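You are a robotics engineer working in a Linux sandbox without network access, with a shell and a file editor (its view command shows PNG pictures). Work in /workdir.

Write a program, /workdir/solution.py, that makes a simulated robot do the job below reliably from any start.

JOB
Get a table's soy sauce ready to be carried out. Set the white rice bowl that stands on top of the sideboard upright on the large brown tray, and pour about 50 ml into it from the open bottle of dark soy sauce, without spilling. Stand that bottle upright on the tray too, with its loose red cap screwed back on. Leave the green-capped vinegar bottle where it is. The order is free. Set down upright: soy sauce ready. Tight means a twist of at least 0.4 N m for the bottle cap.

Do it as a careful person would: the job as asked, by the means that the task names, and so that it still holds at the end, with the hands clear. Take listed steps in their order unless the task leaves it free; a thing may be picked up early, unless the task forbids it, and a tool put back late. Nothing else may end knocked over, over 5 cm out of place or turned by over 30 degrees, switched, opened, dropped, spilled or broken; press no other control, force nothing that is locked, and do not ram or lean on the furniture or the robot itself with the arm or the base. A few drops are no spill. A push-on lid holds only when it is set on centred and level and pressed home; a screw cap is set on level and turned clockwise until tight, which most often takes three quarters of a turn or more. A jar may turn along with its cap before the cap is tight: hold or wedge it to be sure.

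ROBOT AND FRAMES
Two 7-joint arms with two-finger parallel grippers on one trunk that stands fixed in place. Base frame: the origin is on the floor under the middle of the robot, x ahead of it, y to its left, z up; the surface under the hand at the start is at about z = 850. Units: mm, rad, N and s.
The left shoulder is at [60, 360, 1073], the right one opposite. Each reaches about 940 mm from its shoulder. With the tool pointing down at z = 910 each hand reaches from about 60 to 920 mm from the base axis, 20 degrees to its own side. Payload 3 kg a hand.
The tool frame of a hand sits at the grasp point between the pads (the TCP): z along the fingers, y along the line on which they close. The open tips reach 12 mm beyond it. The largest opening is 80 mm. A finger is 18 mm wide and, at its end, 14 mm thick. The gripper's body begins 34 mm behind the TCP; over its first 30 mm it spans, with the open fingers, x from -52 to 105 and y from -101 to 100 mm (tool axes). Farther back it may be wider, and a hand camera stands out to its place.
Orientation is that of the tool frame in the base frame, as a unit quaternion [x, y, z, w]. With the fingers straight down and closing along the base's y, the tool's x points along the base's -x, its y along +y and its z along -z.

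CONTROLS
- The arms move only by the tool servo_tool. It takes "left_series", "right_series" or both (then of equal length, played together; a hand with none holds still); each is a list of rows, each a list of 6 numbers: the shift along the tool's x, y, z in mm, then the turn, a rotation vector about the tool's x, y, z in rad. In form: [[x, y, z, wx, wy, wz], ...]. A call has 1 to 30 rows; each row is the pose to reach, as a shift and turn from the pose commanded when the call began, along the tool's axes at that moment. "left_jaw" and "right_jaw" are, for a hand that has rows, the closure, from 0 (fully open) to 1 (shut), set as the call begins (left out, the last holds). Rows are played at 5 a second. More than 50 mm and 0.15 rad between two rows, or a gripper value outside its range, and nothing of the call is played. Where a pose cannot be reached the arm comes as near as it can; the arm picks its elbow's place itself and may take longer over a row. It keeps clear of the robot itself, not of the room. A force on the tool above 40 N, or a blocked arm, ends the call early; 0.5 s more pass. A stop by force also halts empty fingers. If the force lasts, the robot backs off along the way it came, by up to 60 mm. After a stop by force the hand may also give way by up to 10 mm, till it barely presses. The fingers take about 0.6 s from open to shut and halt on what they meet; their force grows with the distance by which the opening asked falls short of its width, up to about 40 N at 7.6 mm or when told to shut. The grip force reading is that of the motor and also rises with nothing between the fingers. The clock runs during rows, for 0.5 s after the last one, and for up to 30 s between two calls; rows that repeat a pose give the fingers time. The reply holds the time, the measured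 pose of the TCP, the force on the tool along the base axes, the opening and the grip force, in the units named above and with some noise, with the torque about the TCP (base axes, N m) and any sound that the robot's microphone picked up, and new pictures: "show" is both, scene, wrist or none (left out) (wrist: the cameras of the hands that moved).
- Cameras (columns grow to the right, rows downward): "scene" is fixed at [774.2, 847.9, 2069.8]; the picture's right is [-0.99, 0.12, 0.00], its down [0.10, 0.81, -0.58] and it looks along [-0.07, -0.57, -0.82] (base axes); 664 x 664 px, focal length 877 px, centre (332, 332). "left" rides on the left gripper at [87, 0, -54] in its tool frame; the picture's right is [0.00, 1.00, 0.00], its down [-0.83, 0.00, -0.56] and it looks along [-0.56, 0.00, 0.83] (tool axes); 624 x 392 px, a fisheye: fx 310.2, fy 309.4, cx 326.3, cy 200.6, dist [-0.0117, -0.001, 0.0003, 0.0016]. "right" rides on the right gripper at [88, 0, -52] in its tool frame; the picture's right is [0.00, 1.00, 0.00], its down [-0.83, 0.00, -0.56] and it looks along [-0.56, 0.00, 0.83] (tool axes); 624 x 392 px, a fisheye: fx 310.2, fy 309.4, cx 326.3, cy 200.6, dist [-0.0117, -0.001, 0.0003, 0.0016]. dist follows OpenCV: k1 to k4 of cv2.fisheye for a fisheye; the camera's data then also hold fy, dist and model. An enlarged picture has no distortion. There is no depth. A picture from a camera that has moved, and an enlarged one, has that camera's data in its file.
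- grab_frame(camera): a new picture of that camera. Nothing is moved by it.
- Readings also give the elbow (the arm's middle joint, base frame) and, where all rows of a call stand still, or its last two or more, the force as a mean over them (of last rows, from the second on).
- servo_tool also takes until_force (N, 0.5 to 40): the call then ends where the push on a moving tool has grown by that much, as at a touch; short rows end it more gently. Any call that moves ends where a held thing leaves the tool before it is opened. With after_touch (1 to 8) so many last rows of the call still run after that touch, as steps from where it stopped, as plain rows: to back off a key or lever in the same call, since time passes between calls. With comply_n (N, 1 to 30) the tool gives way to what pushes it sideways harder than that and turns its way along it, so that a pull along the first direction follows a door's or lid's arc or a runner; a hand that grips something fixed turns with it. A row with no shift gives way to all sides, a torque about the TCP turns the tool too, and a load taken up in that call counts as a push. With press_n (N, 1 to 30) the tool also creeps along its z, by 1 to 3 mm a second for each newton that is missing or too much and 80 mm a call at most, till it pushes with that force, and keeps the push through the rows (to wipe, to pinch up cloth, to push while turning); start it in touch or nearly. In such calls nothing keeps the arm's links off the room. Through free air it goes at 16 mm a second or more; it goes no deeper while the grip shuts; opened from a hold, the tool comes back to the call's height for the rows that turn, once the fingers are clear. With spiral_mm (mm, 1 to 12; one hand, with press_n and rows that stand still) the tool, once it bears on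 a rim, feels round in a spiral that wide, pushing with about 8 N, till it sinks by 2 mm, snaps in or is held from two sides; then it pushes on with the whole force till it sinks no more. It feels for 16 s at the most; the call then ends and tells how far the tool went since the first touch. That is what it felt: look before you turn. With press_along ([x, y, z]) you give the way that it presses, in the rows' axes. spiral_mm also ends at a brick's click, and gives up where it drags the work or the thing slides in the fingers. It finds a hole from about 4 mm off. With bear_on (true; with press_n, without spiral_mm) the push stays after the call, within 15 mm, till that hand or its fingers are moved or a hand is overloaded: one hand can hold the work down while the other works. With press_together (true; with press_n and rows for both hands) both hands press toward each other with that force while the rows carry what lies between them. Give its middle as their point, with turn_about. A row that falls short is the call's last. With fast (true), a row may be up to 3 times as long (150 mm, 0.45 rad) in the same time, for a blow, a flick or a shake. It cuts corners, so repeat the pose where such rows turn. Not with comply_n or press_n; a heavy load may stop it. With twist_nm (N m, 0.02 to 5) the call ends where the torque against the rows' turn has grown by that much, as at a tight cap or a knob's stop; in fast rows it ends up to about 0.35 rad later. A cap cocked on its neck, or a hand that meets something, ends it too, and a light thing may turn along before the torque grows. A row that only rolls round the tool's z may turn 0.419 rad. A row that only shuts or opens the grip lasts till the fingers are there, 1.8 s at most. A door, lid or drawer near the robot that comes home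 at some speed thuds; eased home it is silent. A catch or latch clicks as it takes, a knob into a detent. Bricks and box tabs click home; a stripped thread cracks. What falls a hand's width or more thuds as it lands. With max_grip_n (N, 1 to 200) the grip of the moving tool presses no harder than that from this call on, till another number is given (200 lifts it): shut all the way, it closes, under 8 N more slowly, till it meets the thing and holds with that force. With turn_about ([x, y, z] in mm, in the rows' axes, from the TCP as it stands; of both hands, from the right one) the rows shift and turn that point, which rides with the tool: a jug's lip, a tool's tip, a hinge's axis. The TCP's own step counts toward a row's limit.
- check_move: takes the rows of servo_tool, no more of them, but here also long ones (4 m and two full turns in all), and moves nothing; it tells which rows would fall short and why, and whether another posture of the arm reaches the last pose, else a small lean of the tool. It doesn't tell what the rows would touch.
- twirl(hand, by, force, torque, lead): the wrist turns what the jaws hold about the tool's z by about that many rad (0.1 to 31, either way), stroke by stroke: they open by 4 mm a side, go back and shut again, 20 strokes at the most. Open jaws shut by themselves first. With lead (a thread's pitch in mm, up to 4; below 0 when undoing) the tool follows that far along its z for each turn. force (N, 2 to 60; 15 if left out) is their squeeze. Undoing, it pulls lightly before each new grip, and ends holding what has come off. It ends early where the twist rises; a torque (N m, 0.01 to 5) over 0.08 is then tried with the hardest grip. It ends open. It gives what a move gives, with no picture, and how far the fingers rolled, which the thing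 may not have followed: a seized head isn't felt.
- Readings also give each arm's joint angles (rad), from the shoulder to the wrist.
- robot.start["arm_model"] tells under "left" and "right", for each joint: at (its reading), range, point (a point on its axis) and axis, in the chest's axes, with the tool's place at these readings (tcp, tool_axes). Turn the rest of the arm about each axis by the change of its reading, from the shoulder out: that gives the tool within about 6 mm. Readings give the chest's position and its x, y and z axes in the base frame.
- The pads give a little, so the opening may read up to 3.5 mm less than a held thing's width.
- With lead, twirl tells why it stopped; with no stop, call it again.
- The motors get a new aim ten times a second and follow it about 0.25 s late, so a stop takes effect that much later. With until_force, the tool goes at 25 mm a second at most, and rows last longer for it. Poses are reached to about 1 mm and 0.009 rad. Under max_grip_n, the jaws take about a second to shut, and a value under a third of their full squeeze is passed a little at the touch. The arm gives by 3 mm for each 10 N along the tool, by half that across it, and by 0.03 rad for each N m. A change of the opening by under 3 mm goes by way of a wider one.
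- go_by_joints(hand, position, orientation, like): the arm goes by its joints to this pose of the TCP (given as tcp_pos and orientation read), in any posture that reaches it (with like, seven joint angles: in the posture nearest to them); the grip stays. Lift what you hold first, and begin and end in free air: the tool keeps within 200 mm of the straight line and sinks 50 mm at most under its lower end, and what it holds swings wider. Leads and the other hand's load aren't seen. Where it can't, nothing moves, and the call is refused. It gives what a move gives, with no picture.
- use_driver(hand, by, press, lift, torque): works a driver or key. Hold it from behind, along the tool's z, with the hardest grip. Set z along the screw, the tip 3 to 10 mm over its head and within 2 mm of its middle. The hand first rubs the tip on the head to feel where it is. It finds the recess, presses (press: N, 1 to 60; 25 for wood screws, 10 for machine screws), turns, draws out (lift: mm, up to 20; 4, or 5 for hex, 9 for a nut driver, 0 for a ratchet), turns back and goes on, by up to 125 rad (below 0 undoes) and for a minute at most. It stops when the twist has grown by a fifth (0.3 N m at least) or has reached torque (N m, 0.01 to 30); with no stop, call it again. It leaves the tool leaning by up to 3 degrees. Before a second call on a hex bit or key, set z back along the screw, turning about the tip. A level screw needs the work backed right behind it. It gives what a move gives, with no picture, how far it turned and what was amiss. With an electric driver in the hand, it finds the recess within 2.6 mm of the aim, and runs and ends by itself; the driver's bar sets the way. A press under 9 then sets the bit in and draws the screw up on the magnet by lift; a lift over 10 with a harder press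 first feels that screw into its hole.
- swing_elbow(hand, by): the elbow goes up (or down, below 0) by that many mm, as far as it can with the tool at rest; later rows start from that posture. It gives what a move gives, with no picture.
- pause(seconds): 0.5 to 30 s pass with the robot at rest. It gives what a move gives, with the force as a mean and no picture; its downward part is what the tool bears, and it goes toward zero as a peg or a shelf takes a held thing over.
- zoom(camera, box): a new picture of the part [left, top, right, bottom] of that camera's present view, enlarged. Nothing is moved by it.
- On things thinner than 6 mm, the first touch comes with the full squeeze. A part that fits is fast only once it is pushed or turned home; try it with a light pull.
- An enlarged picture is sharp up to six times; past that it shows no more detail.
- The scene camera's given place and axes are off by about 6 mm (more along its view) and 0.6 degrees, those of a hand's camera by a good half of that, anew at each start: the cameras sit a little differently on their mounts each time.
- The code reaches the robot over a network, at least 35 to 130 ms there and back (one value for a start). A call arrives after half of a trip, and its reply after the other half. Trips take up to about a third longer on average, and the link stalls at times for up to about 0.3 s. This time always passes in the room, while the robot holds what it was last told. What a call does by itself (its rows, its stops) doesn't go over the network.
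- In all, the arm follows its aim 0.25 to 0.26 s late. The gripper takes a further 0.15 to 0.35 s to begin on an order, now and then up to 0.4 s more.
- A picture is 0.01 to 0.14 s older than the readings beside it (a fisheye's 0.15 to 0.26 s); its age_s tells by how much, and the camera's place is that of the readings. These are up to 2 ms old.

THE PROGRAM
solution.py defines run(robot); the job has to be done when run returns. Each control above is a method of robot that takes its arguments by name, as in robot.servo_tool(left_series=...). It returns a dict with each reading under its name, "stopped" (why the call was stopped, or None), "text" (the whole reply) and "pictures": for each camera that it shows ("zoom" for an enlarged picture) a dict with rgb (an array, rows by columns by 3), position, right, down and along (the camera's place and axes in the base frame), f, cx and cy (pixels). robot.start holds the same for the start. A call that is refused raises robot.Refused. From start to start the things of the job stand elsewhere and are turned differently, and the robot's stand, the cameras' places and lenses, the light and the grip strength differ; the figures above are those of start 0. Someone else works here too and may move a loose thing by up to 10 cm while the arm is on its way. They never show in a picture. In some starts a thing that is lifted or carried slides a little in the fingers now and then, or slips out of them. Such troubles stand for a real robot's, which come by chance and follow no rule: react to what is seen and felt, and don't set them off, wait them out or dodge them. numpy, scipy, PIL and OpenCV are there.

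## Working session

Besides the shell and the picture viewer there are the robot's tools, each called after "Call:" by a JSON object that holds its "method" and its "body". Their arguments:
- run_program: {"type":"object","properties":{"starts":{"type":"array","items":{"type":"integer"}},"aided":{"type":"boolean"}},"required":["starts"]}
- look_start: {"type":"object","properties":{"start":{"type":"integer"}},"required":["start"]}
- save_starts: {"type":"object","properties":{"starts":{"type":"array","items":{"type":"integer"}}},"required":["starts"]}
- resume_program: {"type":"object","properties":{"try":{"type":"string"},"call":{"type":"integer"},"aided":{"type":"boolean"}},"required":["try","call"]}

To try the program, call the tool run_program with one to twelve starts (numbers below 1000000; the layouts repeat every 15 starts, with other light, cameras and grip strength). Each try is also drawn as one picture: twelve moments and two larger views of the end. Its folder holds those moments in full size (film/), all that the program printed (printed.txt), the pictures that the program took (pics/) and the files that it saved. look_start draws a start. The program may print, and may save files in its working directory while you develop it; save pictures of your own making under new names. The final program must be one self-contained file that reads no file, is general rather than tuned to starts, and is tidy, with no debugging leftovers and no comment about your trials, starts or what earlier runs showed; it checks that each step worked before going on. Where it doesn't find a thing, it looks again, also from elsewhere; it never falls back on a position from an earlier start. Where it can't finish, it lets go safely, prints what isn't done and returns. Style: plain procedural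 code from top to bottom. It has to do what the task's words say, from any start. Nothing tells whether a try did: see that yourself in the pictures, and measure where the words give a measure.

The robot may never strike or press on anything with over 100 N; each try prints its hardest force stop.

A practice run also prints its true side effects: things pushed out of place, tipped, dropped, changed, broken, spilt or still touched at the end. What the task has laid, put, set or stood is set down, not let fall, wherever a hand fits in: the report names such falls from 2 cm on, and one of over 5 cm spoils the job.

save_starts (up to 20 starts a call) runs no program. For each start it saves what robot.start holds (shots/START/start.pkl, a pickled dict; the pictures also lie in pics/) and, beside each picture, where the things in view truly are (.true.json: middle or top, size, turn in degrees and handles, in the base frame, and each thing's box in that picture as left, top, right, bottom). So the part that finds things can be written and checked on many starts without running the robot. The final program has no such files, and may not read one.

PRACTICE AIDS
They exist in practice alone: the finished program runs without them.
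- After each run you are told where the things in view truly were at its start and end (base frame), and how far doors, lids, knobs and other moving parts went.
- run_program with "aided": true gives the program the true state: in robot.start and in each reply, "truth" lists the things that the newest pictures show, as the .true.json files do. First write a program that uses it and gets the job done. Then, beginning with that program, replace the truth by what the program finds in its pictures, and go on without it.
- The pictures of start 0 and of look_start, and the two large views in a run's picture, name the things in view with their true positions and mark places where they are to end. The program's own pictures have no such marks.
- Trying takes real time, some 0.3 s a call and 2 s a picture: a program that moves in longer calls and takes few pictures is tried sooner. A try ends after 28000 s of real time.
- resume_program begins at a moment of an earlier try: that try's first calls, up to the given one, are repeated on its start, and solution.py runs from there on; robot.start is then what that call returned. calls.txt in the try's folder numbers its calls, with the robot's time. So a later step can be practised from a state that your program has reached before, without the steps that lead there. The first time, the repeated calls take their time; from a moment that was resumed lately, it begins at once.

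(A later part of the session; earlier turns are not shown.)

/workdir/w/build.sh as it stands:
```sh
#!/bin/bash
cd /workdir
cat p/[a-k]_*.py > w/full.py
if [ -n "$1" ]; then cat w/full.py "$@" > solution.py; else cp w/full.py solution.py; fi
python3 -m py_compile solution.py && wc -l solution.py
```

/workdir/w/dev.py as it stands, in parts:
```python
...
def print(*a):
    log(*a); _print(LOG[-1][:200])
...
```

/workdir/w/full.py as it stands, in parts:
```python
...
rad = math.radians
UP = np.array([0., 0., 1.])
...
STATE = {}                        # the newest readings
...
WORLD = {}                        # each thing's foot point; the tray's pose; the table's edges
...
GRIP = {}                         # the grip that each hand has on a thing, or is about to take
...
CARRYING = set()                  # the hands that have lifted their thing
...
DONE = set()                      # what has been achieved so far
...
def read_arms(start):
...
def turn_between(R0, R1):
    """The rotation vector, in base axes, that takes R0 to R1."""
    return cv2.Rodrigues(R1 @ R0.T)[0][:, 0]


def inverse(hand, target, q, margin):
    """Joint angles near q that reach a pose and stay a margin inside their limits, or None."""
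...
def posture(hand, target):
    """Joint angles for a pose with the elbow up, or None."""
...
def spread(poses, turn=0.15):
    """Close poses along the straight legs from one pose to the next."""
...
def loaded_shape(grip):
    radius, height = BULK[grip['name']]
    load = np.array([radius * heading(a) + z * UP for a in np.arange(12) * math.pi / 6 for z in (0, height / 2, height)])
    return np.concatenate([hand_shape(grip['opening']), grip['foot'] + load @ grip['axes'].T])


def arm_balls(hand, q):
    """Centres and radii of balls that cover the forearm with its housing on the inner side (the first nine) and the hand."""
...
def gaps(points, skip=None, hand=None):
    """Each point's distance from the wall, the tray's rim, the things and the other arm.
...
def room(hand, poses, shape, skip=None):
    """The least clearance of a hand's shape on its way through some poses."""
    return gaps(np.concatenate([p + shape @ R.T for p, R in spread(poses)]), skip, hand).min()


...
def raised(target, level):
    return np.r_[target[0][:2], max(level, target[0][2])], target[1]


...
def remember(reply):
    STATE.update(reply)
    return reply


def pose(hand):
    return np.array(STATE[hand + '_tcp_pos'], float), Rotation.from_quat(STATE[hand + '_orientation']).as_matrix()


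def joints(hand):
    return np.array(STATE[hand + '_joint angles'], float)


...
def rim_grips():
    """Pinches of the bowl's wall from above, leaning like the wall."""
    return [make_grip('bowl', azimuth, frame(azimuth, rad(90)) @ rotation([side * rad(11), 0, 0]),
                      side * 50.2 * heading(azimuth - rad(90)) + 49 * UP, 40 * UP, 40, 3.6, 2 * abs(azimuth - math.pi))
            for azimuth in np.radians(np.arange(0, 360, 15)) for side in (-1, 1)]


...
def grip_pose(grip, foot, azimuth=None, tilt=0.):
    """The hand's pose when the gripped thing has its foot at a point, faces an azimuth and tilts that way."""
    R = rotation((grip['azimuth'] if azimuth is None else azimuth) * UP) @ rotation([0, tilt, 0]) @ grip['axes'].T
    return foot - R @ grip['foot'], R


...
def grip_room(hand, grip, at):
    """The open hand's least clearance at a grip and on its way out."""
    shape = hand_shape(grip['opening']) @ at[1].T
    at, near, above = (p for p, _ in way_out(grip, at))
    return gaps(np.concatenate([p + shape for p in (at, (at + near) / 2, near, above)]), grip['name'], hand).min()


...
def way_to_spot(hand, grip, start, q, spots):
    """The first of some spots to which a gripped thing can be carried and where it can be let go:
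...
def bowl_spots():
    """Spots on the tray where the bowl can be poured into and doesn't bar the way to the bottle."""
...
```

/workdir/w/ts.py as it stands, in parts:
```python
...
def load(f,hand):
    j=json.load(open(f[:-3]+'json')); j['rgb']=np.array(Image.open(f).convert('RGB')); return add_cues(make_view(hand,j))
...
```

Call:
{"method": "run_program", "body": {"starts": [107,105,114,117,118,119], "aided": true}}

```text
start 107: the program ran to its end; ended at 673 s after 316 calls; force stops 0; side effects: none; picture: runs/024_start107/film.png
truly, at the start (base frame, mm): rice bowl middle [545.0, -153.0, 879.0], turned -95.0 degrees; tray top [712.0, 381.0, 854.0], turned 79.0 degrees; soy sauce bottle middle [552.0, 20.0, 916.0], turned -44.0 degrees; bottle cap middle [858.0, -230.0, 978.0], turned 90.0 degrees; lid middle [878.0, -80.0, 957.0], turned -95.0 degrees; bottle cap middle [778.0, -110.0, 858.0], turned 90.0 degrees; vinegar bottle middle [858.0, -230.0, 916.0], turned 90.0 degrees; cooking pot lid middle [771.0, -470.0, 1065.0], turned -90.0 degrees; tea tin middle [878.0, -80.0, 906.0], turned -95.0 degrees; electric cooking pot heat dial middle [641.0, -470.0, 902.0], turned to 210.0 degrees (shut 210.0, open 0.0); electric cooking pot plug middle [988.0, -310.0, 1020.0], turned -90.0 degrees; electric cooking pot middle [771.0, -470.0, 945.0], turned -90.0 degrees; canteen tray middle [712.0, 381.0, 861.0], turned 79.0 degrees
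truly, at the end (base frame, mm): rice bowl middle [684.0, 396.0, 883.0], turned 161.0 degrees; tray top [712.0, 381.0, 854.0], turned 79.0 degrees; soy sauce bottle middle [683.0, 260.0, 920.0], turned -36.0 degrees
truly, parts that move: electric cooking pot heat dial turns from 210 (shut) to 0 (open) degrees: 210 at the start, 210 to 210 on the way, 210 at the end; top left sideboard drawer slides from 0 (shut) to 388 (open) mm: 0 at the start, 0 to 0 on the way, 0 at the end; top right sideboard drawer slides from 0 (shut) to 388 (open) mm: 0 at the start, 0 to 0 on the way, 0 at the end
[24 t38] Trying again: no place was found for the bowl.
[25 t45] Trying again: the left hand was stopped: stopped in row 12 (left hand): the force on the tool changed by as much as was asked; the commanded pose now lies on the row's line, as far along as t
[51 t87]   JUMP bowl [583.0, -232.0, 879.0] -> [624.0, -307.0, 879.0] tilt 0
[53 t89] Trying again: the bowl has been moved.
[98 t215] Trying again: the left hand was stopped: stopped in row 4 (left hand): the force on the tool changed by as much as was asked; the commanded pose now lies on the row's line, as far along as t
[183 t421] The bowl holds about 52 ml.
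[316 t673] Soy sauce ready.

start 105: the program ran to its end; ended at 520 s after 275 calls; force stops 0; side effects: none; picture: runs/024_start105/film.png
truly, at the start (base frame, mm): rice bowl middle [599.0, -185.0, 879.0], turned 113.0 degrees; tray top [793.0, 290.0, 854.0], turned 15.0 degrees; soy sauce bottle middle [774.0, -15.0, 916.0], turned 146.0 degrees; cooking pot lid middle [821.0, -470.0, 1065.0], turned -90.0 degrees; electric cooking pot heat dial middle [691.0, -470.0, 902.0], turned to 210.0 degrees (shut 210.0, open 0.0); canteen tray middle [793.0, 290.0, 861.0], turned 15.0 degrees
truly, at the end (base frame, mm): rice bowl middle [704.0, 304.0, 883.0], turned 116.0 degrees; tray top [793.0, 290.0, 854.0], turned 15.0 degrees; soy sauce bottle middle [683.0, 189.0, 920.0], turned 160.0 degrees
truly, parts that move: electric cooking pot heat dial turns from 210 (shut) to 0 (open) degrees: 210 at the start, 210 to 210 on the way, 210 at the end; top left sideboard drawer slides from 0 (shut) to 388 (open) mm: 0 at the start, 0 to 0 on the way, 0 at the end; top right sideboard drawer slides from 0 (shut) to 388 (open) mm: 0 at the start, 0 to 0 on the way, 0 at the end
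[59 t110] Trying again: the bottle cannot be brought to the bowl.
[60 t113] Trying again: the bottle slipped out of the left hand.
[115 t241] The bowl holds about 50 ml.
[142 t301] Trying again: the cap has to be gripped another way.
[275 t520] Soy sauce ready.

start 114: the program ran to its end; ended at 629 s after 312 calls; force stops 0; side effects: none; picture: runs/024_start114/film.png
truly, at the start (base frame, mm): rice bowl middle [776.0, -176.0, 879.0], turned -84.0 degrees; tray top [763.0, 246.0, 854.0], turned -176.0 degrees; soy sauce bottle middle [689.0, -31.0, 916.0], turned -84.0 degrees; cooking pot lid middle [771.0, -420.0, 1065.0], turned -90.0 degrees; bottle cap middle [874.0, -180.0, 978.0], turned 90.0 degrees; electric cooking pot heat dial middle [641.0, -420.0, 902.0], turned to 210.0 degrees (shut 210.0, open 0.0); electric cooking pot middle [771.0, -420.0, 945.0], turned -90.0 degrees; electric cooking pot plug middle [988.0, -260.0, 1020.0], turned -90.0 degrees; vinegar bottle middle [874.0, -180.0, 916.0], turned 90.0 degrees; lid middle [878.0, -30.0, 957.0], turned -95.0 degrees; canteen tray middle [763.0, 246.0, 861.0], turned -176.0 degrees; bottle cap middle [794.0, -60.0, 858.0], turned 90.0 degrees
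truly, at the end (base frame, mm): rice bowl middle [695.0, 276.0, 883.0], turned -87.0 degrees; tray top [763.0, 246.0, 854.0], turned -176.0 degrees; soy sauce bottle middle [645.0, 170.0, 920.0], turned -84.0 degrees
truly, parts that move: electric cooking pot heat dial turns from 210 (shut) to 0 (open) degrees: 210 at the start, 210 to 210 on the way, 210 at the end; top left sideboard drawer slides from 0 (shut) to 388 (open) mm: 0 at the start, 0 to 0 on the way, 0 at the end; top right sideboard drawer slides from 0 (shut) to 388 (open) mm: 0 at the start, 0 to 0 on the way, 0 at the end
[21 t35] Trying again: the bowl has to be gripped another way.
[24 t43] Trying again: the bowl cannot be gripped.
[98 t204] Trying again: the bottle does not sit well in the fingers.
[100 t206] Trying again: the bottle does not sit well in the fingers.
[159 t341] The bowl holds about 50 ml.
[312 t628] Soy sauce ready.

start 117: the program ran to its end; ended at 437 s after 220 calls; force stops 0; side effects: none; picture: runs/024_start117/film.png
truly, at the start (base frame, mm): rice bowl middle [666.0, -242.0, 879.0], turned 135.0 degrees; tray top [668.0, 331.0, 854.0], turned 10.0 degrees; soy sauce bottle middle [645.0, -85.0, 916.0], turned 176.0 degrees; bottle cap middle [800.0, -232.0, 978.0], turned 90.0 degrees; cooking pot lid middle [771.0, -520.0, 1065.0], turned -90.0 degrees; vinegar bottle middle [800.0, -232.0, 916.0], turned 90.0 degrees; electric cooking pot heat dial middle [641.0, -520.0, 902.0], turned to 210.0 degrees (shut 210.0, open 0.0); bottle cap middle [720.0, -112.0, 858.0], turned 90.0 degrees; lid middle [878.0, -130.0, 957.0], turned -95.0 degrees; electric cooking pot middle [771.0, -520.0, 945.0], turned -90.0 degrees; canteen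 tray middle [668.0, 331.0, 861.0], turned 10.0 degrees; tea tin middle [878.0, -130.0, 906.0], turned -95.0 degrees; electric cooking pot plug middle [988.0, -360.0, 1020.0], turned -90.0 degrees
truly, at the end (base frame, mm): rice bowl middle [656.0, 364.0, 883.0], turned 131.0 degrees; tray top [668.0, 331.0, 854.0], turned 10.0 degrees; soy sauce bottle middle [570.0, 240.0, 920.0], turned 175.0 degrees; bottle cap middle [570.0, 240.0, 983.0], turned -27.0 degrees
truly, parts that move: electric cooking pot heat dial turns from 210 (shut) to 0 (open) degrees: 210 at the start, 210 to 210 on the way, 210 at the end; top left sideboard drawer slides from 0 (shut) to 388 (open) mm: 0 at the start, 0 to 0 on the way, 0 at the end; top right sideboard drawer slides from 0 (shut) to 388 (open) mm: 0 at the start, 0 to 0 on the way, 0 at the end
[82 t200] The bowl holds about 50 ml.
[220 t437] Soy sauce ready.

start 118: the program ran to its end; ended at 445 s after 225 calls; force stops 0; side effects: none; picture: runs/024_start118/film.png
truly, at the start (base frame, mm): rice bowl middle [546.0, -256.0, 879.0], turned -94.0 degrees; tray top [738.0, 316.0, 854.0], turned 148.0 degrees; soy sauce bottle middle [767.0, -88.0, 916.0], turned -96.0 degrees; bottle cap middle [765.0, -230.0, 978.0], turned 90.0 degrees; vinegar bottle middle [765.0, -230.0, 916.0], turned 90.0 degrees; cooking pot lid middle [771.0, -470.0, 1065.0], turned -90.0 degrees; bottle cap middle [685.0, -110.0, 858.0], turned 90.0 degrees; canteen tray middle [738.0, 316.0, 861.0], turned 148.0 degrees; electric cooking pot heat dial middle [641.0, -470.0, 902.0], turned to 210.0 degrees (shut 210.0, open 0.0); electric cooking pot middle [771.0, -470.0, 945.0], turned -90.0 degrees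; lid middle [878.0, -80.0, 957.0], turned -95.0 degrees; tea tin middle [878.0, -80.0, 906.0], turned -95.0 degrees; electric cooking pot plug middle [988.0, -310.0, 1020.0], turned -90.0 degrees
truly, at the end (base frame, mm): rice bowl middle [678.0, 395.0, 883.0], turned -99.0 degrees; tray top [738.0, 316.0, 854.0], turned 148.0 degrees; soy sauce bottle middle [706.0, 259.0, 920.0], turned -111.0 degrees
truly, parts that move: electric cooking pot heat dial turns from 210 (shut) to 0 (open) degrees: 210 at the start, 210 to 210 on the way, 210 at the end; top left sideboard drawer slides from 0 (shut) to 388 (open) mm: 0 at the start, 0 to 0 on the way, 0 at the end; top right sideboard drawer slides from 0 (shut) to 388 (open) mm: 0 at the start, 0 to 0 on the way, 0 at the end
[81 t197] The bowl holds about 50 ml.
[225 t445] Soy sauce ready.

start 119: the program ran to its end; ended at 458 s after 245 calls; force stops 0; side effects: none; picture: runs/024_start119/film.png
truly, at the start (base frame, mm): rice bowl middle [682.0, -231.0, 879.0], turned 17.0 degrees; tray top [757.0, 260.0, 854.0], turned -90.0 degrees; soy sauce bottle middle [532.0, 126.0, 916.0], turned 45.0 degrees; bottle cap middle [829.0, -230.0, 978.0], turned 90.0 degrees; electric cooking pot heat dial middle [641.0, -470.0, 902.0], turned to 210.0 degrees (shut 210.0, open 0.0); cooking pot lid middle [771.0, -470.0, 1065.0], turned -90.0 degrees; canteen tray middle [757.0, 260.0, 861.0], turned -90.0 degrees; bottle cap middle [749.0, -110.0, 858.0], turned 90.0 degrees
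truly, at the end (base frame, mm): rice bowl middle [724.0, 355.0, 883.0], turned 13.0 degrees; tray top [757.0, 260.0, 854.0], turned -90.0 degrees; soy sauce bottle middle [696.0, 139.0, 920.0], turned 40.0 degrees
truly, parts that move: electric cooking pot heat dial turns from 210 (shut) to 0 (open) degrees: 210 at the start, 210 to 210 on the way, 210 at the end; top left sideboard drawer slides from 0 (shut) to 388 (open) mm: 0 at the start, 0 to 0 on the way, 0 at the end; top right sideboard drawer slides from 0 (shut) to 388 (open) mm: 0 at the start, 0 to 0 on the way, 0 at the end
[82 t180] The bowl holds about 49 ml.
[116 t245]     carry right cap tcp [665.6, -114.1, 981.5] w 0.0 gf 29.1 F [0.2, 0.2, 0.0] M [0.05, -0.01, 0.03] rows 19 ['heard: thud', 'stopped in row 10 (right hand): the held thing left the tool; the commanded pose is now the measured one']
[116 t252] Trying again: the cap slipped out of the right hand.
[245 t458] Soy sauce ready.
```

```bash
cd /workdir; cut -c1-200 runs/024_start107/log.txt | sed -n 1,75p
```

```text
[14 t19] table [] edges (np.float64(496.0), np.float64(996.0)) tray [714. 372.] 78 err [ 2. -9.] tilt 0 | bowl [ 540. -155.] err [-5. -2.] tilt; bottle [551.  18.] err [-1. -2.] tilt; cap [ 773. -111.
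[14 t19] == bring_bowl
[14 t19] take left bowl az 180
[19 t30] locate left bowl [ 546.6 -154.7  849.6] share 1.00 err [ 1.6 -1.7] tilt 0
[21 t33] locate left bowl [ 546.6 -154.5  850. ] share 0.84 err [ 1.6 -1.5] tilt 0
[23 t36] took left bowl w 3.7 F [0.2, 0.7, 2.9]
[24 t36]     carry left bowl tcp [546.0, -204.8, 924.5] w 3.5 gf 39.0 F [-0.2, 0.5, -1.4] M [-0.06, -0.01, 0.0] rows 3 []
[24 t38] Trying again: no place was found for the bowl.
[24 t38] carry plan bowl [array([ 546. , -204.8,  926.5]), array([ 549.9, -235.6,  926.5]), array([ 549.9, -235.6,  926.5])]
[25 t38]   stopped: stopped in row 12 (left hand): the force on the tool changed by as much as was asked; the commanded pose now l
[25 t38]     carry left bowl tcp [550.2, -229.0, 926.0] w 2.8 gf 39.0 F [0.0, 0.2, -0.9] M [-0.05, 0.04, -0.02] rows 14 ["stopped in row 12 (left hand): the force on the tool changed by as much as was
[25 t45] Trying again: the left hand was stopped: stopped in row 12 (left hand): the force on the tool changed by as much as was asked; the commanded pose now lies on the row's line, as far along as t
[25 t45] carry plan bowl [array([ 550.2, -229. ,  926.5]), array([ 535.3, -229.7,  926.5]), array([ 535.3, -229.7,  926.5])]
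[26 t45]     carry left bowl tcp [535.1, -229.3, 926.4] w 2.8 gf 39.3 F [0.7, -0.4, -1.0] M [0.0, 0.07, 0.03] rows 16 []
[27 t48]   stopped: stopped in row 20 (left hand): the force on the tool changed by as much as was asked; the commanded pose now l
[27 t48]     carry left bowl tcp [535.2, -230.1, 907.5] w 2.8 gf 39.0 F [-0.4, -0.4, -1.5] M [0.01, 0.05, 0.02] rows 30 ["stopped in row 20 (left hand): the force on the tool changed by as much as was
[27 t53] felt True foot [ 586.  -230.2  856.1] F [-0.4, -0.4, -1.5]
[30 t56] locate left bowl [ 581.7 -234.1  849. ] share 0.88 err [-1.3 -2.1] tilt 0
[45 t76] table [] edges (np.float64(496.0), np.float64(996.0)) tray [714. 372.] 78 err [ 2. -9.] tilt 0 | bowl [ 579. -233.] err [-4. -1.] tilt; bottle [551.  18.] err [-1. -2.] tilt; cap [ 773. -111.
[45 t76] == bring_bowl
[45 t76] take left bowl az 180
[50 t87] locate left bowl [ 584.3 -233.6  850.6] share 1.00 err [ 1.3 -1.6] tilt 0
[51 t87]   JUMP bowl [583.0, -232.0, 879.0] -> [624.0, -307.0, 879.0] tilt 0
[53 t89] locate left bowl [ 626.2 -310.   850.7] share 0.93 err [ 2.2 -3. ] tilt 0
[53 t89] Trying again: the bowl has been moved.
[68 t111] table [] edges (np.float64(496.0), np.float64(996.0)) tray [714. 376.] 78 err [ 2. -5.] tilt 0 | bowl [ 621. -311.] err [-3. -4.] tilt; bottle [548.  21.] err [-4.  1.] tilt; cap [ 773. -111
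[68 t111] == bring_bowl
[68 t111] take right bowl az 225
[73 t146] locate right bowl [ 620.1 -307.9  852.9] share 1.00 err [-3.9 -0.9] tilt 0
[75 t148] locate right bowl [ 619.7 -308.1  853.7] share 0.82 err [-4.3 -1.1] tilt 0
[77 t152] took right bowl w 3.1 F [-0.7, -0.1, 3.2]
[78 t152]     carry right bowl tcp [584.0, -272.4, 925.0] w 3.1 gf 38.6 F [-0.4, -0.4, -2.0] M [0.02, 0.07, 0.01] rows 3 []
[78 t153] carry plan bowl [array([ 584. , -272.4, 1166.9]), array([ 550.9,  -83.3, 1166.9]), array([550.9, -83.3, 926.9])]
[79 t153]     carry right bowl tcp [560.7, -139.3, 925.7] w 3.0 gf 39.1 F [-0.8, -0.4, -0.8] M [0.05, 0.05, -0.05] rows 30 []
[80 t178]     carry right bowl tcp [551.4, -82.9, 927.6] w 2.6 gf 39.0 F [0.7, 0.1, -1.8] M [0.05, 0.03, -0.02] rows 6 []
[81 t183]   stopped: stopped in row 23 (right hand): the force on the tool changed by as much as was asked; the commanded pose now 
[81 t183]     carry right bowl tcp [551.3, -84.1, 903.5] w 2.6 gf 38.9 F [0.5, -0.2, -0.3] M [0.0, -0.03, 0.0] rows 30 ["stopped in row 23 (right hand): the force on the tool changed by as much as was
[81 t188] felt True foot [ 586.4 -121.3  851.9] F [0.5, -0.2, -0.3]
[84 t191] locate right bowl [ 579.3 -119.4  853. ] share 0.88 err [-4.7 -0.4] tilt 0
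[87 t197] == bring_bowl
[87 t197] take left bowl az 150
[92 t204] locate left bowl [ 585.  -121.4  849.6] share 1.00 err [ 1.  -2.4] tilt 0
[94 t206] locate left bowl [ 585.2 -120.8  849.9] share 0.88 err [ 1.2 -1.8] tilt 0
[96 t210] took left bowl w 3.5 F [0.0, 1.3, 2.6]
[97 t210]     carry left bowl tcp [560.0, -163.8, 923.3] w 3.5 gf 39.4 F [0.1, 0.2, -1.2] M [-0.07, 0.06, 0.02] rows 3 []
[97 t212] carry plan bowl [array([ 560. , -163.8, 1069.3]), array([ 660.8,  356.3, 1069.3]), array([660.8, 356.3, 929.3])]
[98 t212]   stopped: stopped in row 4 (left hand): the force on the tool changed by as much as was asked; the commanded pose now li
[98 t212]     carry left bowl tcp [565.2, -142.7, 939.3] w 2.8 gf 39.0 F [-0.4, -0.5, -1.5] M [-0.01, 0.04, 0.0] rows 30 ["stopped in row 4 (left hand): the force on the tool changed by as much as was
[98 t215] Trying again: the left hand was stopped: stopped in row 4 (left hand): the force on the tool changed by as much as was asked; the commanded pose now lies on the row's line, as far along as t
[98 t215] carry plan bowl [array([ 565.2, -142.7,  939.3]), array([ 560.8, -183.7,  939.3]), array([ 560.8, -183.7,  925.3])]
[99 t215]     carry left bowl tcp [560.3, -182.7, 924.5] w 2.8 gf 39.0 F [-0.3, 1.0, -1.4] M [-0.04, 0.01, 0.0] rows 5 []
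[100 t218]   stopped: stopped in row 13 (left hand): the force on the tool changed by as much as was asked; the commanded pose now l
[100 t218]     carry left bowl tcp [560.3, -183.6, 912.9] w 2.8 gf 38.6 F [-0.9, 0.3, -1.4] M [-0.05, 0.03, 0.0] rows 30 ["stopped in row 13 (left hand): the force on the tool changed by as much as wa
[100 t222] felt True foot [ 585.5 -140.   862.5] F [-0.9, 0.3, -1.4]
[103 t224] locate left bowl [ 586.4 -144.5  849.4] share 0.92 err [ 0.4 -2.5] tilt 0
[118 t246] table [] edges (np.float64(494.0), np.float64(996.0)) tray [712. 376.] 78 err [ 0. -5.] tilt 0 | bowl [ 583. -143.] err [-3. -1.] tilt; bottle [549.  18.] err [-3. -2.] tilt; cap [ 774. -11
[118 t246] == bring_bowl
[118 t246] take left bowl az 150
[123 t258] locate left bowl [ 586.7 -144.6  849.5] share 1.00 err [ 0.7 -2.6] tilt 0
[125 t260] locate left bowl [ 586.5 -144.8  850.2] share 0.88 err [ 0.5 -2.8] tilt 0
[127 t264] took left bowl w 3.0 F [1.3, 1.0, 2.8]
[128 t264]     carry left bowl tcp [561.5, -188.4, 923.2] w 3.0 gf 38.9 F [-0.5, 0.0, -1.3] M [-0.07, 0.03, 0.03] rows 3 []
[128 t265] carry plan bowl [array([ 561.5, -188.4, 1069.2]), array([ 659.5,  355.9, 1069.2]), array([659.5, 355.9, 929.2])]
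[129 t265]     carry left bowl tcp [622.7, 151.6, 992.8] w 2.9 gf 38.8 F [-0.1, 0.4, -1.5] M [-0.05, 0.07, 0.02] rows 30 []
[130 t287]     carry left bowl tcp [658.4, 356.2, 930.1] w 2.7 gf 39.2 F [0.7, 0.2, -0.5] M [-0.08, 0.07, 0.0] rows 16 []
[131 t297] tray_moved False
[132 t297]   stopped: stopped in row 24 (left hand): the force on the tool changed by as much as was asked; the commanded pose now l
[132 t297]     carry left bowl tcp [659.1, 355.3, 905.3] w 2.7 gf 38.8 F [0.5, 1.3, 0.1] M [-0.03, 0.02, -0.02] rows 30 ["stopped in row 24 (left hand): the force on the tool changed by as much as was
[132 t303] felt True foot [683.3 399.9 855.4] F [0.5, 1.3, 0.1]
[135 t306] locate left bowl [684.4 393.8 853.4] share 0.88 err [ 0.4 -2.2] tilt 0
[138 t312] == pour_sauce
[142 t316] locate left bowl [683.5 393.7 853. ] share 1.00 err [-0.5 -2.3] tilt 0
[145 t322] locate left bowl [685.2 395.1 854. ] share 1.00 err [ 1.2 -0.9] tilt 0
[148 t325] locate left bowl [684.6 393.7 853.9] share 1.00 err [ 0.6 -2.3] tilt 0
[148 t325] mount left [ 0.7 -0.7 -0.9] [683.9 394.9 854. ] err [-0.1 -1.1] tilt 0
```

```bash
cd /workdir && cut -c1-200 runs/024_start105/log.txt | sed -n 16,42p; echo; cut -c1-200 runs/024_start114/log.txt | sed -n '1,12p;36,70p'; echo; grep -n -B8 -A14 "slipped" runs/024_start119/log.txt | cut -c1-220
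```

```text
[35 t75] == pour_sauce
[39 t79] locate left bowl [701.3 301.  846. ] share 1.00 err [-2.7 -3. ] tilt 0
[42 t84] locate left bowl [705.3 303.  846.2] share 1.00 err [ 1.3 -1. ] tilt 0
[45 t88] locate left bowl [703.6 300.8 846. ] share 1.00 err [-0.4 -3.2] tilt 0
[45 t88] mount left [ 1.9  2.8 -7.7] [702.5 303.4 854. ] err [-1.5 -0.6] tilt 0
[45 t88] take left bottle az -80
[51 t100] locate left bottle [773.9 -18.5 840. ] share 0.61 err [-0.1 -3.5] tilt 0
[55 t104] locate left bottle [772.4 -16.1 848.1] share 0.93 err [-1.6 -1.1] tilt 0
[57 t108] took left bottle w 48.2 F [0.2, -0.4, 0.1]
[58 t108]     carry left bottle tcp [772.3, -13.2, 944.5] w 44.3 gf 40.3 F [0.6, -0.7, 0.8] M [0.01, -0.01, 0.0] rows 3 []
[59 t110] seat left bottle share 0.95 shift [-17.9   2.1  22.5] foot [773.  -32.  850.5] est tilt 9.0 err [  1. -18.] tilt 0 w 44.3
[59 t110] Trying again: the bottle cannot be brought to the bowl.
[59 t110] carry plan bottle [array([772.3, -13.2, 970.8]), array([775.5,  -6. , 970.8]), array([775.5,  -6. , 970.8])]
[60 t110]   stopped: stopped in row 5 (left hand): the force on the tool changed by as much as was asked; the commanded pose now li
[60 t110]     carry left bottle tcp [775.5, -6.1, 966.7] w 26.3 gf 41.9 F [-0.5, -0.4, 2.8] M [-0.01, 0.06, -0.03] rows 5 ["stopped in row 5 (left hand): the force on the tool changed by as much as wa
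[60 t113] Trying again: the bottle slipped out of the left hand.
[77 t134] table [] edges (np.float64(544.0), np.float64(1040.0)) tray [786. 284.] 15 err [-7. -6.] tilt 0 | bowl [702. 301.] err [-2. -3.] tilt; bottle [767.  -9.] err [-6. -2.] tilt; cap [ 827. -114.
[77 t134] == pour_sauce
[77 t134] take left bottle az -80
[82 t149] locate left bottle [771.7  -8.9 847.2] share 1.00 err [-1.3 -1.9] tilt 0
[85 t151] locate left bottle [771.1  -9.  848. ] share 0.93 err [-1.9 -2. ] tilt 0
[87 t156] took left bottle w 49.9 F [0.7, -0.4, 0.9]
[88 t156]     carry left bottle tcp [770.3, -6.6, 943.7] w 49.9 gf 42.0 F [-0.4, -0.5, -2.8] M [0.01, -0.01, -0.01] rows 3 []
[89 t157] seat left bottle share 0.93 shift [0.5 2.7 3.5] foot [768.4 -13.5 873.8] est tilt 2.8 err [-2.6 -5.5] tilt 1 w 49.9
[89 t157] carry plan bottle [array([ 770.3,   -6.6, 1012.1]), array([ 704.7,  324.1, 1012.1]), array([704.7, 324.1, 992.1])]
[90 t157]     carry left bottle tcp [705.9, 324.2, 992.1] w 49.7 gf 41.3 F [0.3, 0.1, -2.4] M [0.01, -0.01, 0.01] rows 24 []
[91 t173]     carry left bottle tcp [704.4, 368.9, 986.4] w 49.7 gf 41.1 F [-0.6, 0.6, -1.9] M [-0.02, -0.01, -0.03] rows 26 []

[14 t18] table [] edges (np.float64(496.0), np.float64(994.0)) tray [766. 248.] 4 err [3. 2.] tilt 0 | bowl [ 771. -173.] err [-5.  3.] tilt; bottle [689. -30.] err [0. 1.] tilt 0; cap [791. -57.] err
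[14 t18] == bring_bowl
[14 t18] take right bowl az 105
[19 t33] locate right bowl [ 773.9 -174.5  849.8] share 1.00 err [-2.1  1.5] tilt 0
[21 t35] locate right bowl [ 773.8 -174.8  850.1] share 0.88 err [-2.2  1.2] tilt 0
[21 t35] Trying again: the bowl has to be gripped another way.
[24 t43] == bring_bowl
[24 t43] Trying again: the bowl cannot be gripped.
[36 t59] table [] edges (np.float64(496.0), np.float64(988.0)) tray [762. 248.] 4 err [-1.  2.] tilt 0 | bowl [ 771. -173.] err [-5.  3.] tilt; bottle [686. -30.] err [-3.  1.] tilt; cap [791. -57.] e
[36 t59] == bring_bowl
[36 t59] take right bowl az 180
[41 t73] locate right bowl [ 773.2 -177.1  850. ] share 1.00 err [-2.8 -1.1] tilt 0
[75 t168] == pour_sauce
[79 t172] locate left bowl [697.4 277.  853.2] share 1.00 err [2.4 1. ] tilt 0
[82 t179] locate left bowl [695.3 276.1 853.6] share 1.00 err [0.3 0.1] tilt 0
[85 t182] locate left bowl [696.1 277.2 853.5] share 1.00 err [1.1 1.2] tilt 0
[85 t182] mount left [-1.   1.1  0.1] [696.6 275.9 854. ] err [ 1.6 -0.1] tilt 0
[85 t182] take left bottle az -57
[91 t195] locate left bottle [690.3 -32.4 847.6] share 1.00 err [ 1.3 -1.4] tilt 0
[94 t198] locate left bottle [690.7 -32.1 849.2] share 1.00 err [ 1.7 -1.1] tilt 0
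[96 t203] took left bottle w 49.7 F [-0.3, 1.0, -0.5]
[97 t203]     carry left bottle tcp [690.6, -29.6, 945.4] w 45.0 gf 19.9 F [1.4, 0.9, 2.2] M [-0.01, -0.05, -0.02] rows 3 []
[98 t204] Trying again: the bottle does not sit well in the fingers.
[98 t204] carry plan bottle [array([690.6, -29.6, 945.4]), array([684.6, -27.9, 945.4]), array([684.6, -27.9, 944.5])]
[99 t204]     carry left bottle tcp [684.4, -27.9, 945.7] w 44.3 gf 36.3 F [1.5, -0.4, 5.1] M [-0.02, 0.03, -0.03] rows 3 []
[100 t206] Trying again: the bottle does not sit well in the fingers.
[100 t206] carry plan bottle [array([684.4, -27.9, 945.7]), array([684.6, -27.9, 945.7]), array([684.6, -27.9, 944.5])]
[101 t206]     carry left bottle tcp [684.0, -28.1, 945.7] w 44.3 gf 36.5 F [0.7, -1.2, 6.7] M [-0.07, 0.08, 0.01] rows 3 []
[102 t207] seat left bottle share 0.88 shift [-20.    0.8  18.7] foot [690.8 -40.2 851.2] est tilt 6.8 err [  5.8 -12.2] tilt 3 w 44.3
[103 t207]     carry left bottle tcp [685.8, -27.3, 966.9] w 43.3 gf 32.3 F [0.5, -0.4, -1.8] M [-0.03, -0.03, 0.0] rows 4 []
[104 t209]     carry left bottle tcp [685.5, -27.6, 970.8] w 43.3 gf 31.9 F [-1.0, 1.2, -2.1] M [-0.02, -0.04, 0.01] rows 3 []
[105 t210]   stopped: stopped in row 23 (left hand): the force on the tool changed by as much as was asked; the commanded pose now l
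[105 t210]     carry left bottle tcp [685.5, -27.4, 947.6] w 43.3 gf 31.6 F [0.5, 0.8, -0.2] M [-0.04, -0.06, 0.02] rows 30 ["stopped in row 23 (left hand): the force on the tool changed by as much as
[105 t215] felt True foot [685.7 -29.6 852.1] F [0.5, 0.8, -0.2]
[110 t218] locate left bottle [682.9 -21.2 849. ] share 1.00 err [ 0.9 -1.2] tilt 0
[125 t242] table [] edges (np.float64(496.0), np.float64(992.0)) tray [762. 244.] 4 err [-1. -2.] tilt 0 | bowl [693. 277.] err [-2.  1.] tilt; bottle [680. -21.] err [-2. -1.] tilt; cap [791. -60.] e
[125 t242] == pour_sauce
[125 t242] take left bottle az -50
[130 t256] locate left bottle [683.  -21.6 847.7] share 1.00 err [ 1.  -1.6] tilt 0
[133 t259] locate left bottle [683.4 -21.2 849.3] share 1.00 err [ 1.4 -1.2] tilt 0
[135 t264] took left bottle w 49.4 F [0.4, -0.1, -0.7]
[136 t264]     carry left bottle tcp [682.0, -18.3, 943.2] w 49.4 gf 38.3 F [0.1, -0.5, -2.4] M [0.0, 0.0, -0.04] rows 3 []
[137 t266] seat left bottle share 0.88 shift [-0.  -1.3 -0.4] foot [684.6 -19.4 875.3] est tilt 0.4 err [ 1.6 -0.4] tilt 0 w 49.4
[137 t266] carry plan bottle [array([ 682. ,  -18.3, 1009.9]), array([ 691.7,  299.1, 1009.9]), array([691.7, 299.1, 989.9])]
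[138 t266]     carry left bottle tcp [690.7, 298.3, 991.0] w 49.4 gf 37.7 F [0.1, 0.4, -2.3] M [0.01, 0.0, 0.01] rows 22 []
[139 t281]     carry left bottle tcp [692.4, 346.4, 983.5] w 49.4 gf 37.5 F [0.4, -0.2, -2.3] M [-0.04, -0.02, -0.01] rows 26 []
[139 t287] seat left bottle share 0.88 shift [ 0.  -0.9 -0.5] foot [694.5 400.3 942.5] est tilt 54.1 err [ 2.5 53.3] tilt 54 w 49.4

80-[103 t232] take right cap az 235
81-[109 t238] locate right cap [ 748.5 -110.4  848.6] share 1.00 err [-0.5 -0.4] tilt 0
82-[112 t240] locate right cap [ 749.1 -109.4  849.9] share 1.00 err [0.1 0.6] tilt 0
83-[114 t244] took right cap w 28.8 F [-0.5, -0.9, 0.1]
84-[115 t244]     carry right cap tcp [749.3, -109.0, 890.4] w 28.8 gf 39.8 F [0.0, -0.2, 0.4] M [0.0, -0.01, -0.02] rows 3 []
85-[115 t245] carry plan cap [array([ 749.3, -109. , 1027.6]), array([ 552.7, -123.4, 1027.6]), array([ 552.7, -123.4, 1027.6])]
86-[116 t245]   stopped: stopped in row 10 (right hand): the held thing left the tool; the commanded pose is now the measured one
87-[116 t245]     carry right cap tcp [665.6, -114.1, 981.5] w 0.0 gf 29.1 F [0.2, 0.2, 0.0] M [0.05, -0.01, 0.03] rows 19 ['heard: thud', 'stopped in row 10 (right hand): the held thing left the tool; the commanded pose
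88:[116 t252] Trying again: the cap slipped out of the right hand.
89-[132 t276] table [] edges (np.float64(496.0), np.float64(990.0)) tray [758. 260.] 90 err [1. 0.] tilt 0 | bowl [720. 355.] err [-4.  0.] tilt; bottle [ 551. -126.] err [-2. -1.] tilt; cap [ 677. -114.] err [-2.  0.] t
90-[132 t276] == put_cap_on
91-[132 t276] take right cap az 220
92-[137 t286] locate right cap [ 678.5 -114.1  848.2] share 1.00 err [-0.5 -0.1] tilt 0
93-[140 t288] locate right cap [ 679.1 -113.8  850.2] share 0.98 err [0.1 0.2] tilt 0
94-[142 t292] took right cap w 28.4 F [0.3, -1.3, -0.2]
95-[143 t292]     carry right cap tcp [679.3, -114.2, 891.7] w 28.4 gf 39.8 F [0.1, 0.3, 1.1] M [-0.02, 0.03, -0.03] rows 3 []
96-[143 t293] carry plan cap [array([ 679.3, -114.2, 1029.4]), array([ 551.1, -126.4, 1029.4]), array([ 551.1, -126.4, 1029.4])]
97-[144 t293]     carry right cap tcp [550.6, -126.7, 1027.8] w 28.4 gf 39.8 F [-0.2, -0.2, -0.1] M [0.0, 0.01, 0.02] rows 20 []
98-[146 t303] locate right bottle [ 552.7 -124.2  850. ] share 1.00 err [-0.3  0.8] tilt 0
99-[148 t303] seat right cap share 1.00 shift [-1.7 -0.1  0.4] foot [ 550.3 -124.6 1010. ] est tilt 0.4 err [-0.7  1.4] tilt 0 w 28.4
100-[149 t303]     carry right cap tcp [552.9, -125.2, 1029.8] w 28.4 gf 39.5 F [-0.5, 0.5, -0.3] M [0.01, -0.03, -0.02] rows 3 []
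101-[150 t305]     carry right cap tcp [552.9, -127.5, 1006.4] w 28.4 gf 39.5 F [0.8, -0.5, -0.1] M [-0.01, 0.01, -0.02] rows 3 []
102-[151 t306]     carry right cap tcp [553.1, -125.4, 1006.0] w 28.4 gf 39.3 F [0.1, -0.4, 0.1] M [0.01, -0.01, -0.01] rows 3 []
```

```bash
cd /workdir && head -1 runs/024_start107/log.txt; head -1 runs/024_start114/log.txt; sed -n 9p runs/024_start114/log.txt; cp solution.py w/keep.py; cat > solution.py <<'E'
import pickle
def run(robot):
    s = {k: v for k, v in robot.start.items() if k != 'pictures'}
    pickle.dump(s, open('st.pkl', 'wb'))
    print(list(s), s['left_joint angles'])
E
```

```text
[14 t19] table [] edges (np.float64(496.0), np.float64(996.0)) tray [714. 372.] 78 err [ 2. -9.] tilt 0 | bowl [ 540. -155.] err [-5. -2.] tilt; bottle [551.  18.] err [-1. -2.] tilt; cap [ 773. -111.] err [-5. -1.] tilt; vinegar [ 850. -232.] err [-8. -2.] tilt; tin [875. -84.] err [-3. -4.] tilt; pot [ 762. -470.] 
[14 t18] table [] edges (np.float64(496.0), np.float64(994.0)) tray [766. 248.] 4 err [3. 2.] tilt 0 | bowl [ 771. -173.] err [-5.  3.] tilt; bottle [689. -30.] err [0. 1.] tilt 0; cap [791. -57.] err [-3.  3.] tilt; vinegar [ 871. -178.] err [-3.  2.] tilt; tin [875. -30.] ; pot [ 768. -419.] 
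[36 t59] table [] edges (np.float64(496.0), np.float64(988.0)) tray [762. 248.] 4 err [-1.  2.] tilt 0 | bowl [ 771. -173.] err [-5.  3.] tilt; bottle [686. -30.] err [-3.  1.] tilt; cap [791. -57.] err [-3.  3.] tilt; vinegar [ 871. -178.] err [-3.  2.] tilt; tin [875. -30.] err [-3.  0.] tilt; pot [ 768. -419.] 
```

Call:
{"method": "resume_program", "body": {"try": "024_start107", "call": 24}}

```text
start 107: the program ran to its end; ended at 36 s after 0 calls; force stops 0; side effects: bowl is still touched; picture: runs/025_start107/film.png
truly, at the start (base frame, mm): rice bowl middle [545.0, -153.0, 879.0], turned -95.0 degrees; tray top [712.0, 381.0, 854.0], turned 79.0 degrees; soy sauce bottle middle [552.0, 20.0, 916.0], turned -44.0 degrees; bottle cap middle [858.0, -230.0, 978.0], turned 90.0 degrees; lid middle [878.0, -80.0, 957.0], turned -95.0 degrees; bottle cap middle [778.0, -110.0, 858.0], turned 90.0 degrees; vinegar bottle middle [858.0, -230.0, 916.0], turned 90.0 degrees; cooking pot lid middle [771.0, -470.0, 1065.0], turned -90.0 degrees; tea tin middle [878.0, -80.0, 906.0], turned -95.0 degrees; electric cooking pot heat dial middle [641.0, -470.0, 902.0], turned to 210.0 degrees (shut 210.0, open 0.0); electric cooking pot plug middle [988.0, -310.0, 1020.0], turned -90.0 degrees; electric cooking pot middle [771.0, -470.0, 945.0], turned -90.0 degrees; canteen tray middle [712.0, 381.0, 861.0], turned 79.0 degrees
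truly, at the end (base frame, mm): rice bowl middle [547.0, -157.0, 902.0], turned -98.0 degrees; tray top [712.0, 381.0, 854.0], turned 79.0 degrees; soy sauce bottle middle [552.0, 20.0, 916.0], turned -44.0 degrees; bottle cap middle [778.0, -110.0, 858.0], turned 90.0 degrees; electric cooking pot heat dial middle [641.0, -470.0, 902.0], turned to 210.0 degrees (shut 210.0, open 0.0); vinegar bottle middle [858.0, -230.0, 916.0], turned 90.0 degrees; top left sideboard drawer middle [675.0, -77.0, 667.0], slid to 0.0 (shut 0.0, open 388.0); bottle cap middle [858.0, -230.0, 978.0], turned 90.0 degrees; electric cooking pot middle [771.0, -470.0, 945.0], turned -90.0 degrees; tea tin middle [878.0, -80.0, 906.0], turned -95.0 degrees; lid middle [878.0, -80.0, 957.0], turned -95.0 degrees; cooking pot lid middle [771.0, -470.0, 1065.0], turned -90.0 degrees; electric cooking pot cord middle [934.0, -356.0, 883.0]; top right sideboard drawer middle [676.0, -522.0, 667.0], slid to 0.0 (shut 0.0, open 388.0)
truly, parts that move: electric cooking pot heat dial turns from 210 (shut) to 0 (open) degrees: 210 at the start, 210 to 210 on the way, 210 at the end; top left sideboard drawer slides from 0 (shut) to 388 (open) mm: 0 at the start, 0 to 0 on the way, 0 at the end; top right sideboard drawer slides from 0 (shut) to 388 (open) mm: 0 at the start, 0 to 0 on the way, 0 at the end
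['stopped', 'text', 't', 'left_tcp_pos', 'left_orientation', 'left_contact_force', 'left_moment', 'left_width', 'left_grasp_force', 'left_joint angles', 'left_elbow', 'right_tcp_pos', 'right_orientation', 'right_contact_force', 'right_moment', 'right_width', 'right_grasp_force', 'right_joint angles', 'right_elbow', "left joints allow a turn about the tool's z of", 'chest position', 'chest axes', 'arm_model'] [0.874, 0.911, 0.026, 1.025, -0.141, 1.358, 0.934]
```

```bash
cd /workdir && cp w/keep.py solution.py && cat > w/t1.py <<'E'
import pickle,sys
exec(open('w/full.py').read())
np.set_printoptions(precision=1,suppress=True,linewidth=200)
s=pickle.load(open('runs/025_start107/st.pkl','rb')); remember(s); read_arms(s)
P=lambda x,y:np.array([x,y,850.])
WORLD.update(edges=(np.array([1.,0]),496,996),tray=(np.array([714.,372]),rad(78)),bowl=P(546.6,-154.5),bottle=P(551,18),cap=P(773,-111),vinegar=P(850,-232),tin=P(875,-84),pot=P(762,-470))
p,R=pose('left')
g=min(rim_grips(),key=lambda g:np.linalg.norm(grip_pose(g,WORLD['bowl']+25*UP)[0]-p)+100*np.linalg.norm(turn_between(R,grip_pose(g,WORLD['bowl'])[1])))
spots=bowl_spots(); print(spots)
at=grip_pose(g,WORLD['bowl']+25*UP)
q=posture('left',grip_pose(g,WORLD['bowl'])); print(q, joints('left'), p, at[0])
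print('plan',way_to_spot('left',g,at,q,spots) is not None, way_to_spot('left',g,pose('left'),q,spots) is not None,way_to_spot('left',g,pose('left'),joints('left'),spots) is not None)
for start in (at,pose('left')):
  for foot,_ in spots:
    for az in g['azimuth']+np.radians([0,45,-45,90,-90]):
        goal=grip_pose(g,foot+25*UP,az); shape=loaded_shape(g)
        for lift in range(0,280,20):
            level=max(start[0][2],goal[0][2])+lift; up,over=raised(start,level),raised(goal,level)
            r=room('left',[up,over],shape,'bowl')
            if r>18: break
        qq=joints('left'); ps=[]; bad=None
        for t in spread([start,up,over,goal])[1:]:
            qq=inverse('left',t,qq,0.08)
            if qq is None: bad=t[0]; break
            ps.append(qq)
        balls=np.concatenate([arm_balls('left',q)[0][:9] for q in ps])
        print(foot,round(math.degrees(az)),'lift',lift,round(r),'ik',bad,'fore',gaps(balls,'bowl','left').min().round(), 'griproom', grip_room('left',g,grip_pose(g,foot,az)).round(), posture('left',grip_pose(g,foot,az)) is not None)
E
python3 w/t1.py
```

```text
[(array([686., 400., 854.]), None), (array([676., 360., 854.]), None), (array([696., 440., 854.]), None)]
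[ 0.9  0.9 -0.   1.  -0.1  1.3  0.9] [ 0.9  0.9  0.   1.  -0.1  1.4  0.9] [ 546.1 -204.7  924.6] [ 546.6 -204.7  924. ]
plan True True True
[686. 400. 854.] 180 lift 140 32 ik None fore 137.0 griproom 64.0 True
[686. 400. 854.] 225 lift 140 32 ik None fore 137.0 griproom 50.0 True
[686. 400. 854.] 135 lift 140 32 ik None fore 137.0 griproom 45.0 True
[686. 400. 854.] 270 lift 140 32 ik None fore 137.0 griproom 46.0 True
[686. 400. 854.] 90 lift 140 32 ik None fore 137.0 griproom 20.0 True
[676. 360. 854.] 180 lift 140 32 ik None fore 137.0 griproom 46.0 True
[676. 360. 854.] 225 lift 140 32 ik None fore 137.0 griproom 51.0 True
[676. 360. 854.] 135 lift 140 32 ik None fore 137.0 griproom 45.0 True
[676. 360. 854.] 270 lift 140 32 ik None fore 137.0 griproom 46.0 True
[676. 360. 854.] 90 lift 140 32 ik None fore 137.0 griproom 19.0 True
[696. 440. 854.] 180 lift 140 32 ik None fore 137.0 griproom 64.0 True
[696. 440. 854.] 225 lift 140 32 ik None fore 137.0 griproom 49.0 True
[696. 440. 854.] 135 lift 140 32 ik None fore 137.0 griproom 45.0 True
[696. 440. 854.] 270 lift 140 32 ik None fore 137.0 griproom 45.0 True
[696. 440. 854.] 90 lift 140 32 ik None fore 137.0 griproom 21.0 True
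[686. 400. 854.] 180 lift 140 32 ik None fore 138.0 griproom 64.0 True
[686. 400. 854.] 225 lift 140 32 ik None fore 138.0 griproom 50.0 True
[686. 400. 854.] 135 lift 140 32 ik None fore 138.0 griproom 45.0 True
[686. 400. 854.] 270 lift 140 32 ik None fore 138.0 griproom 46.0 True
[686. 400. 854.] 90 lift 140 32 ik None fore 138.0 griproom 20.0 True
[676. 360. 854.] 180 lift 140 32 ik None fore 138.0 griproom 46.0 True
[676. 360. 854.] 225 lift 140 32 ik None fore 138.0 griproom 51.0 True
[676. 360. 854.] 135 lift 140 32 ik None fore 138.0 griproom 45.0 True
[676. 360. 854.] 270 lift 140 32 ik None fore 138.0 griproom 46.0 True
[676. 360. 854.] 90 lift 140 32 ik None fore 138.0 griproom 19.0 True
[696. 440. 854.] 180 lift 140 32 ik None fore 138.0 griproom 64.0 True
[696. 440. 854.] 225 lift 140 32 ik None fore 138.0 griproom 49.0 True
[696. 440. 854.] 135 lift 140 32 ik None fore 138.0 griproom 45.0 True
[696. 440. 854.] 270 lift 140 32 ik None fore 138.0 griproom 45.0 True
[696. 440. 854.] 90 lift 140 32 ik None fore 138.0 griproom 21.0 True
```

```bash
cd /workdir && cat > w/dump.py <<'E'

_ws = way_to_spot
def way_to_spot(hand, grip, start, q, spots):
    r = _ws(hand, grip, start, q, spots)
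    if r is None and CARRYING:
        pickle.dump(dict(WORLD=WORLD, GRIP=GRIP, STATE={k: v for k, v in STATE.items() if k != 'pictures'}, spots=spots, DONE=DONE), open('dump.pkl', 'wb'))
        raise KeyError('stop')
    return r
E
w/build.sh w/dev.py w/dump.py
```

```text
1495 solution.py
```

Call:
{"method": "run_program", "body": {"starts": [107], "aided": true}}

```text
start 107: the program ran to its end; ended at 551 s after 274 calls; force stops 0; side effects: none; picture: runs/026_start107/film.png
truly, at the start (base frame, mm): rice bowl middle [545.0, -153.0, 879.0], turned -95.0 degrees; tray top [712.0, 381.0, 854.0], turned 79.0 degrees; soy sauce bottle middle [552.0, 20.0, 916.0], turned -44.0 degrees; bottle cap middle [858.0, -230.0, 978.0], turned 90.0 degrees; lid middle [878.0, -80.0, 957.0], turned -95.0 degrees; bottle cap middle [778.0, -110.0, 858.0], turned 90.0 degrees; vinegar bottle middle [858.0, -230.0, 916.0], turned 90.0 degrees; cooking pot lid middle [771.0, -470.0, 1065.0], turned -90.0 degrees; tea tin middle [878.0, -80.0, 906.0], turned -95.0 degrees; electric cooking pot heat dial middle [641.0, -470.0, 902.0], turned to 210.0 degrees (shut 210.0, open 0.0); electric cooking pot plug middle [988.0, -310.0, 1020.0], turned -90.0 degrees; electric cooking pot middle [771.0, -470.0, 945.0], turned -90.0 degrees; canteen tray middle [712.0, 381.0, 861.0], turned 79.0 degrees
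truly, at the end (base frame, mm): rice bowl middle [684.0, 397.0, 883.0], turned -101.0 degrees; tray top [712.0, 381.0, 854.0], turned 79.0 degrees; soy sauce bottle middle [673.0, 262.0, 920.0], turned -64.0 degrees
truly, parts that move: electric cooking pot heat dial turns from 210 (shut) to 0 (open) degrees: 210 at the start, 210 to 210 on the way, 210 at the end; top left sideboard drawer slides from 0 (shut) to 388 (open) mm: 0 at the start, 0 to 0 on the way, 0 at the end; top right sideboard drawer slides from 0 (shut) to 388 (open) mm: 0 at the start, 0 to 0 on the way, 0 at the end
[59 t127] Trying again: the bottle slipped out of the left hand.
[115 t260] The bowl holds about 49 ml.
[226 t465] Trying again: the bottle slipped out of the left hand.
[274 t551] Soy sauce ready.
```

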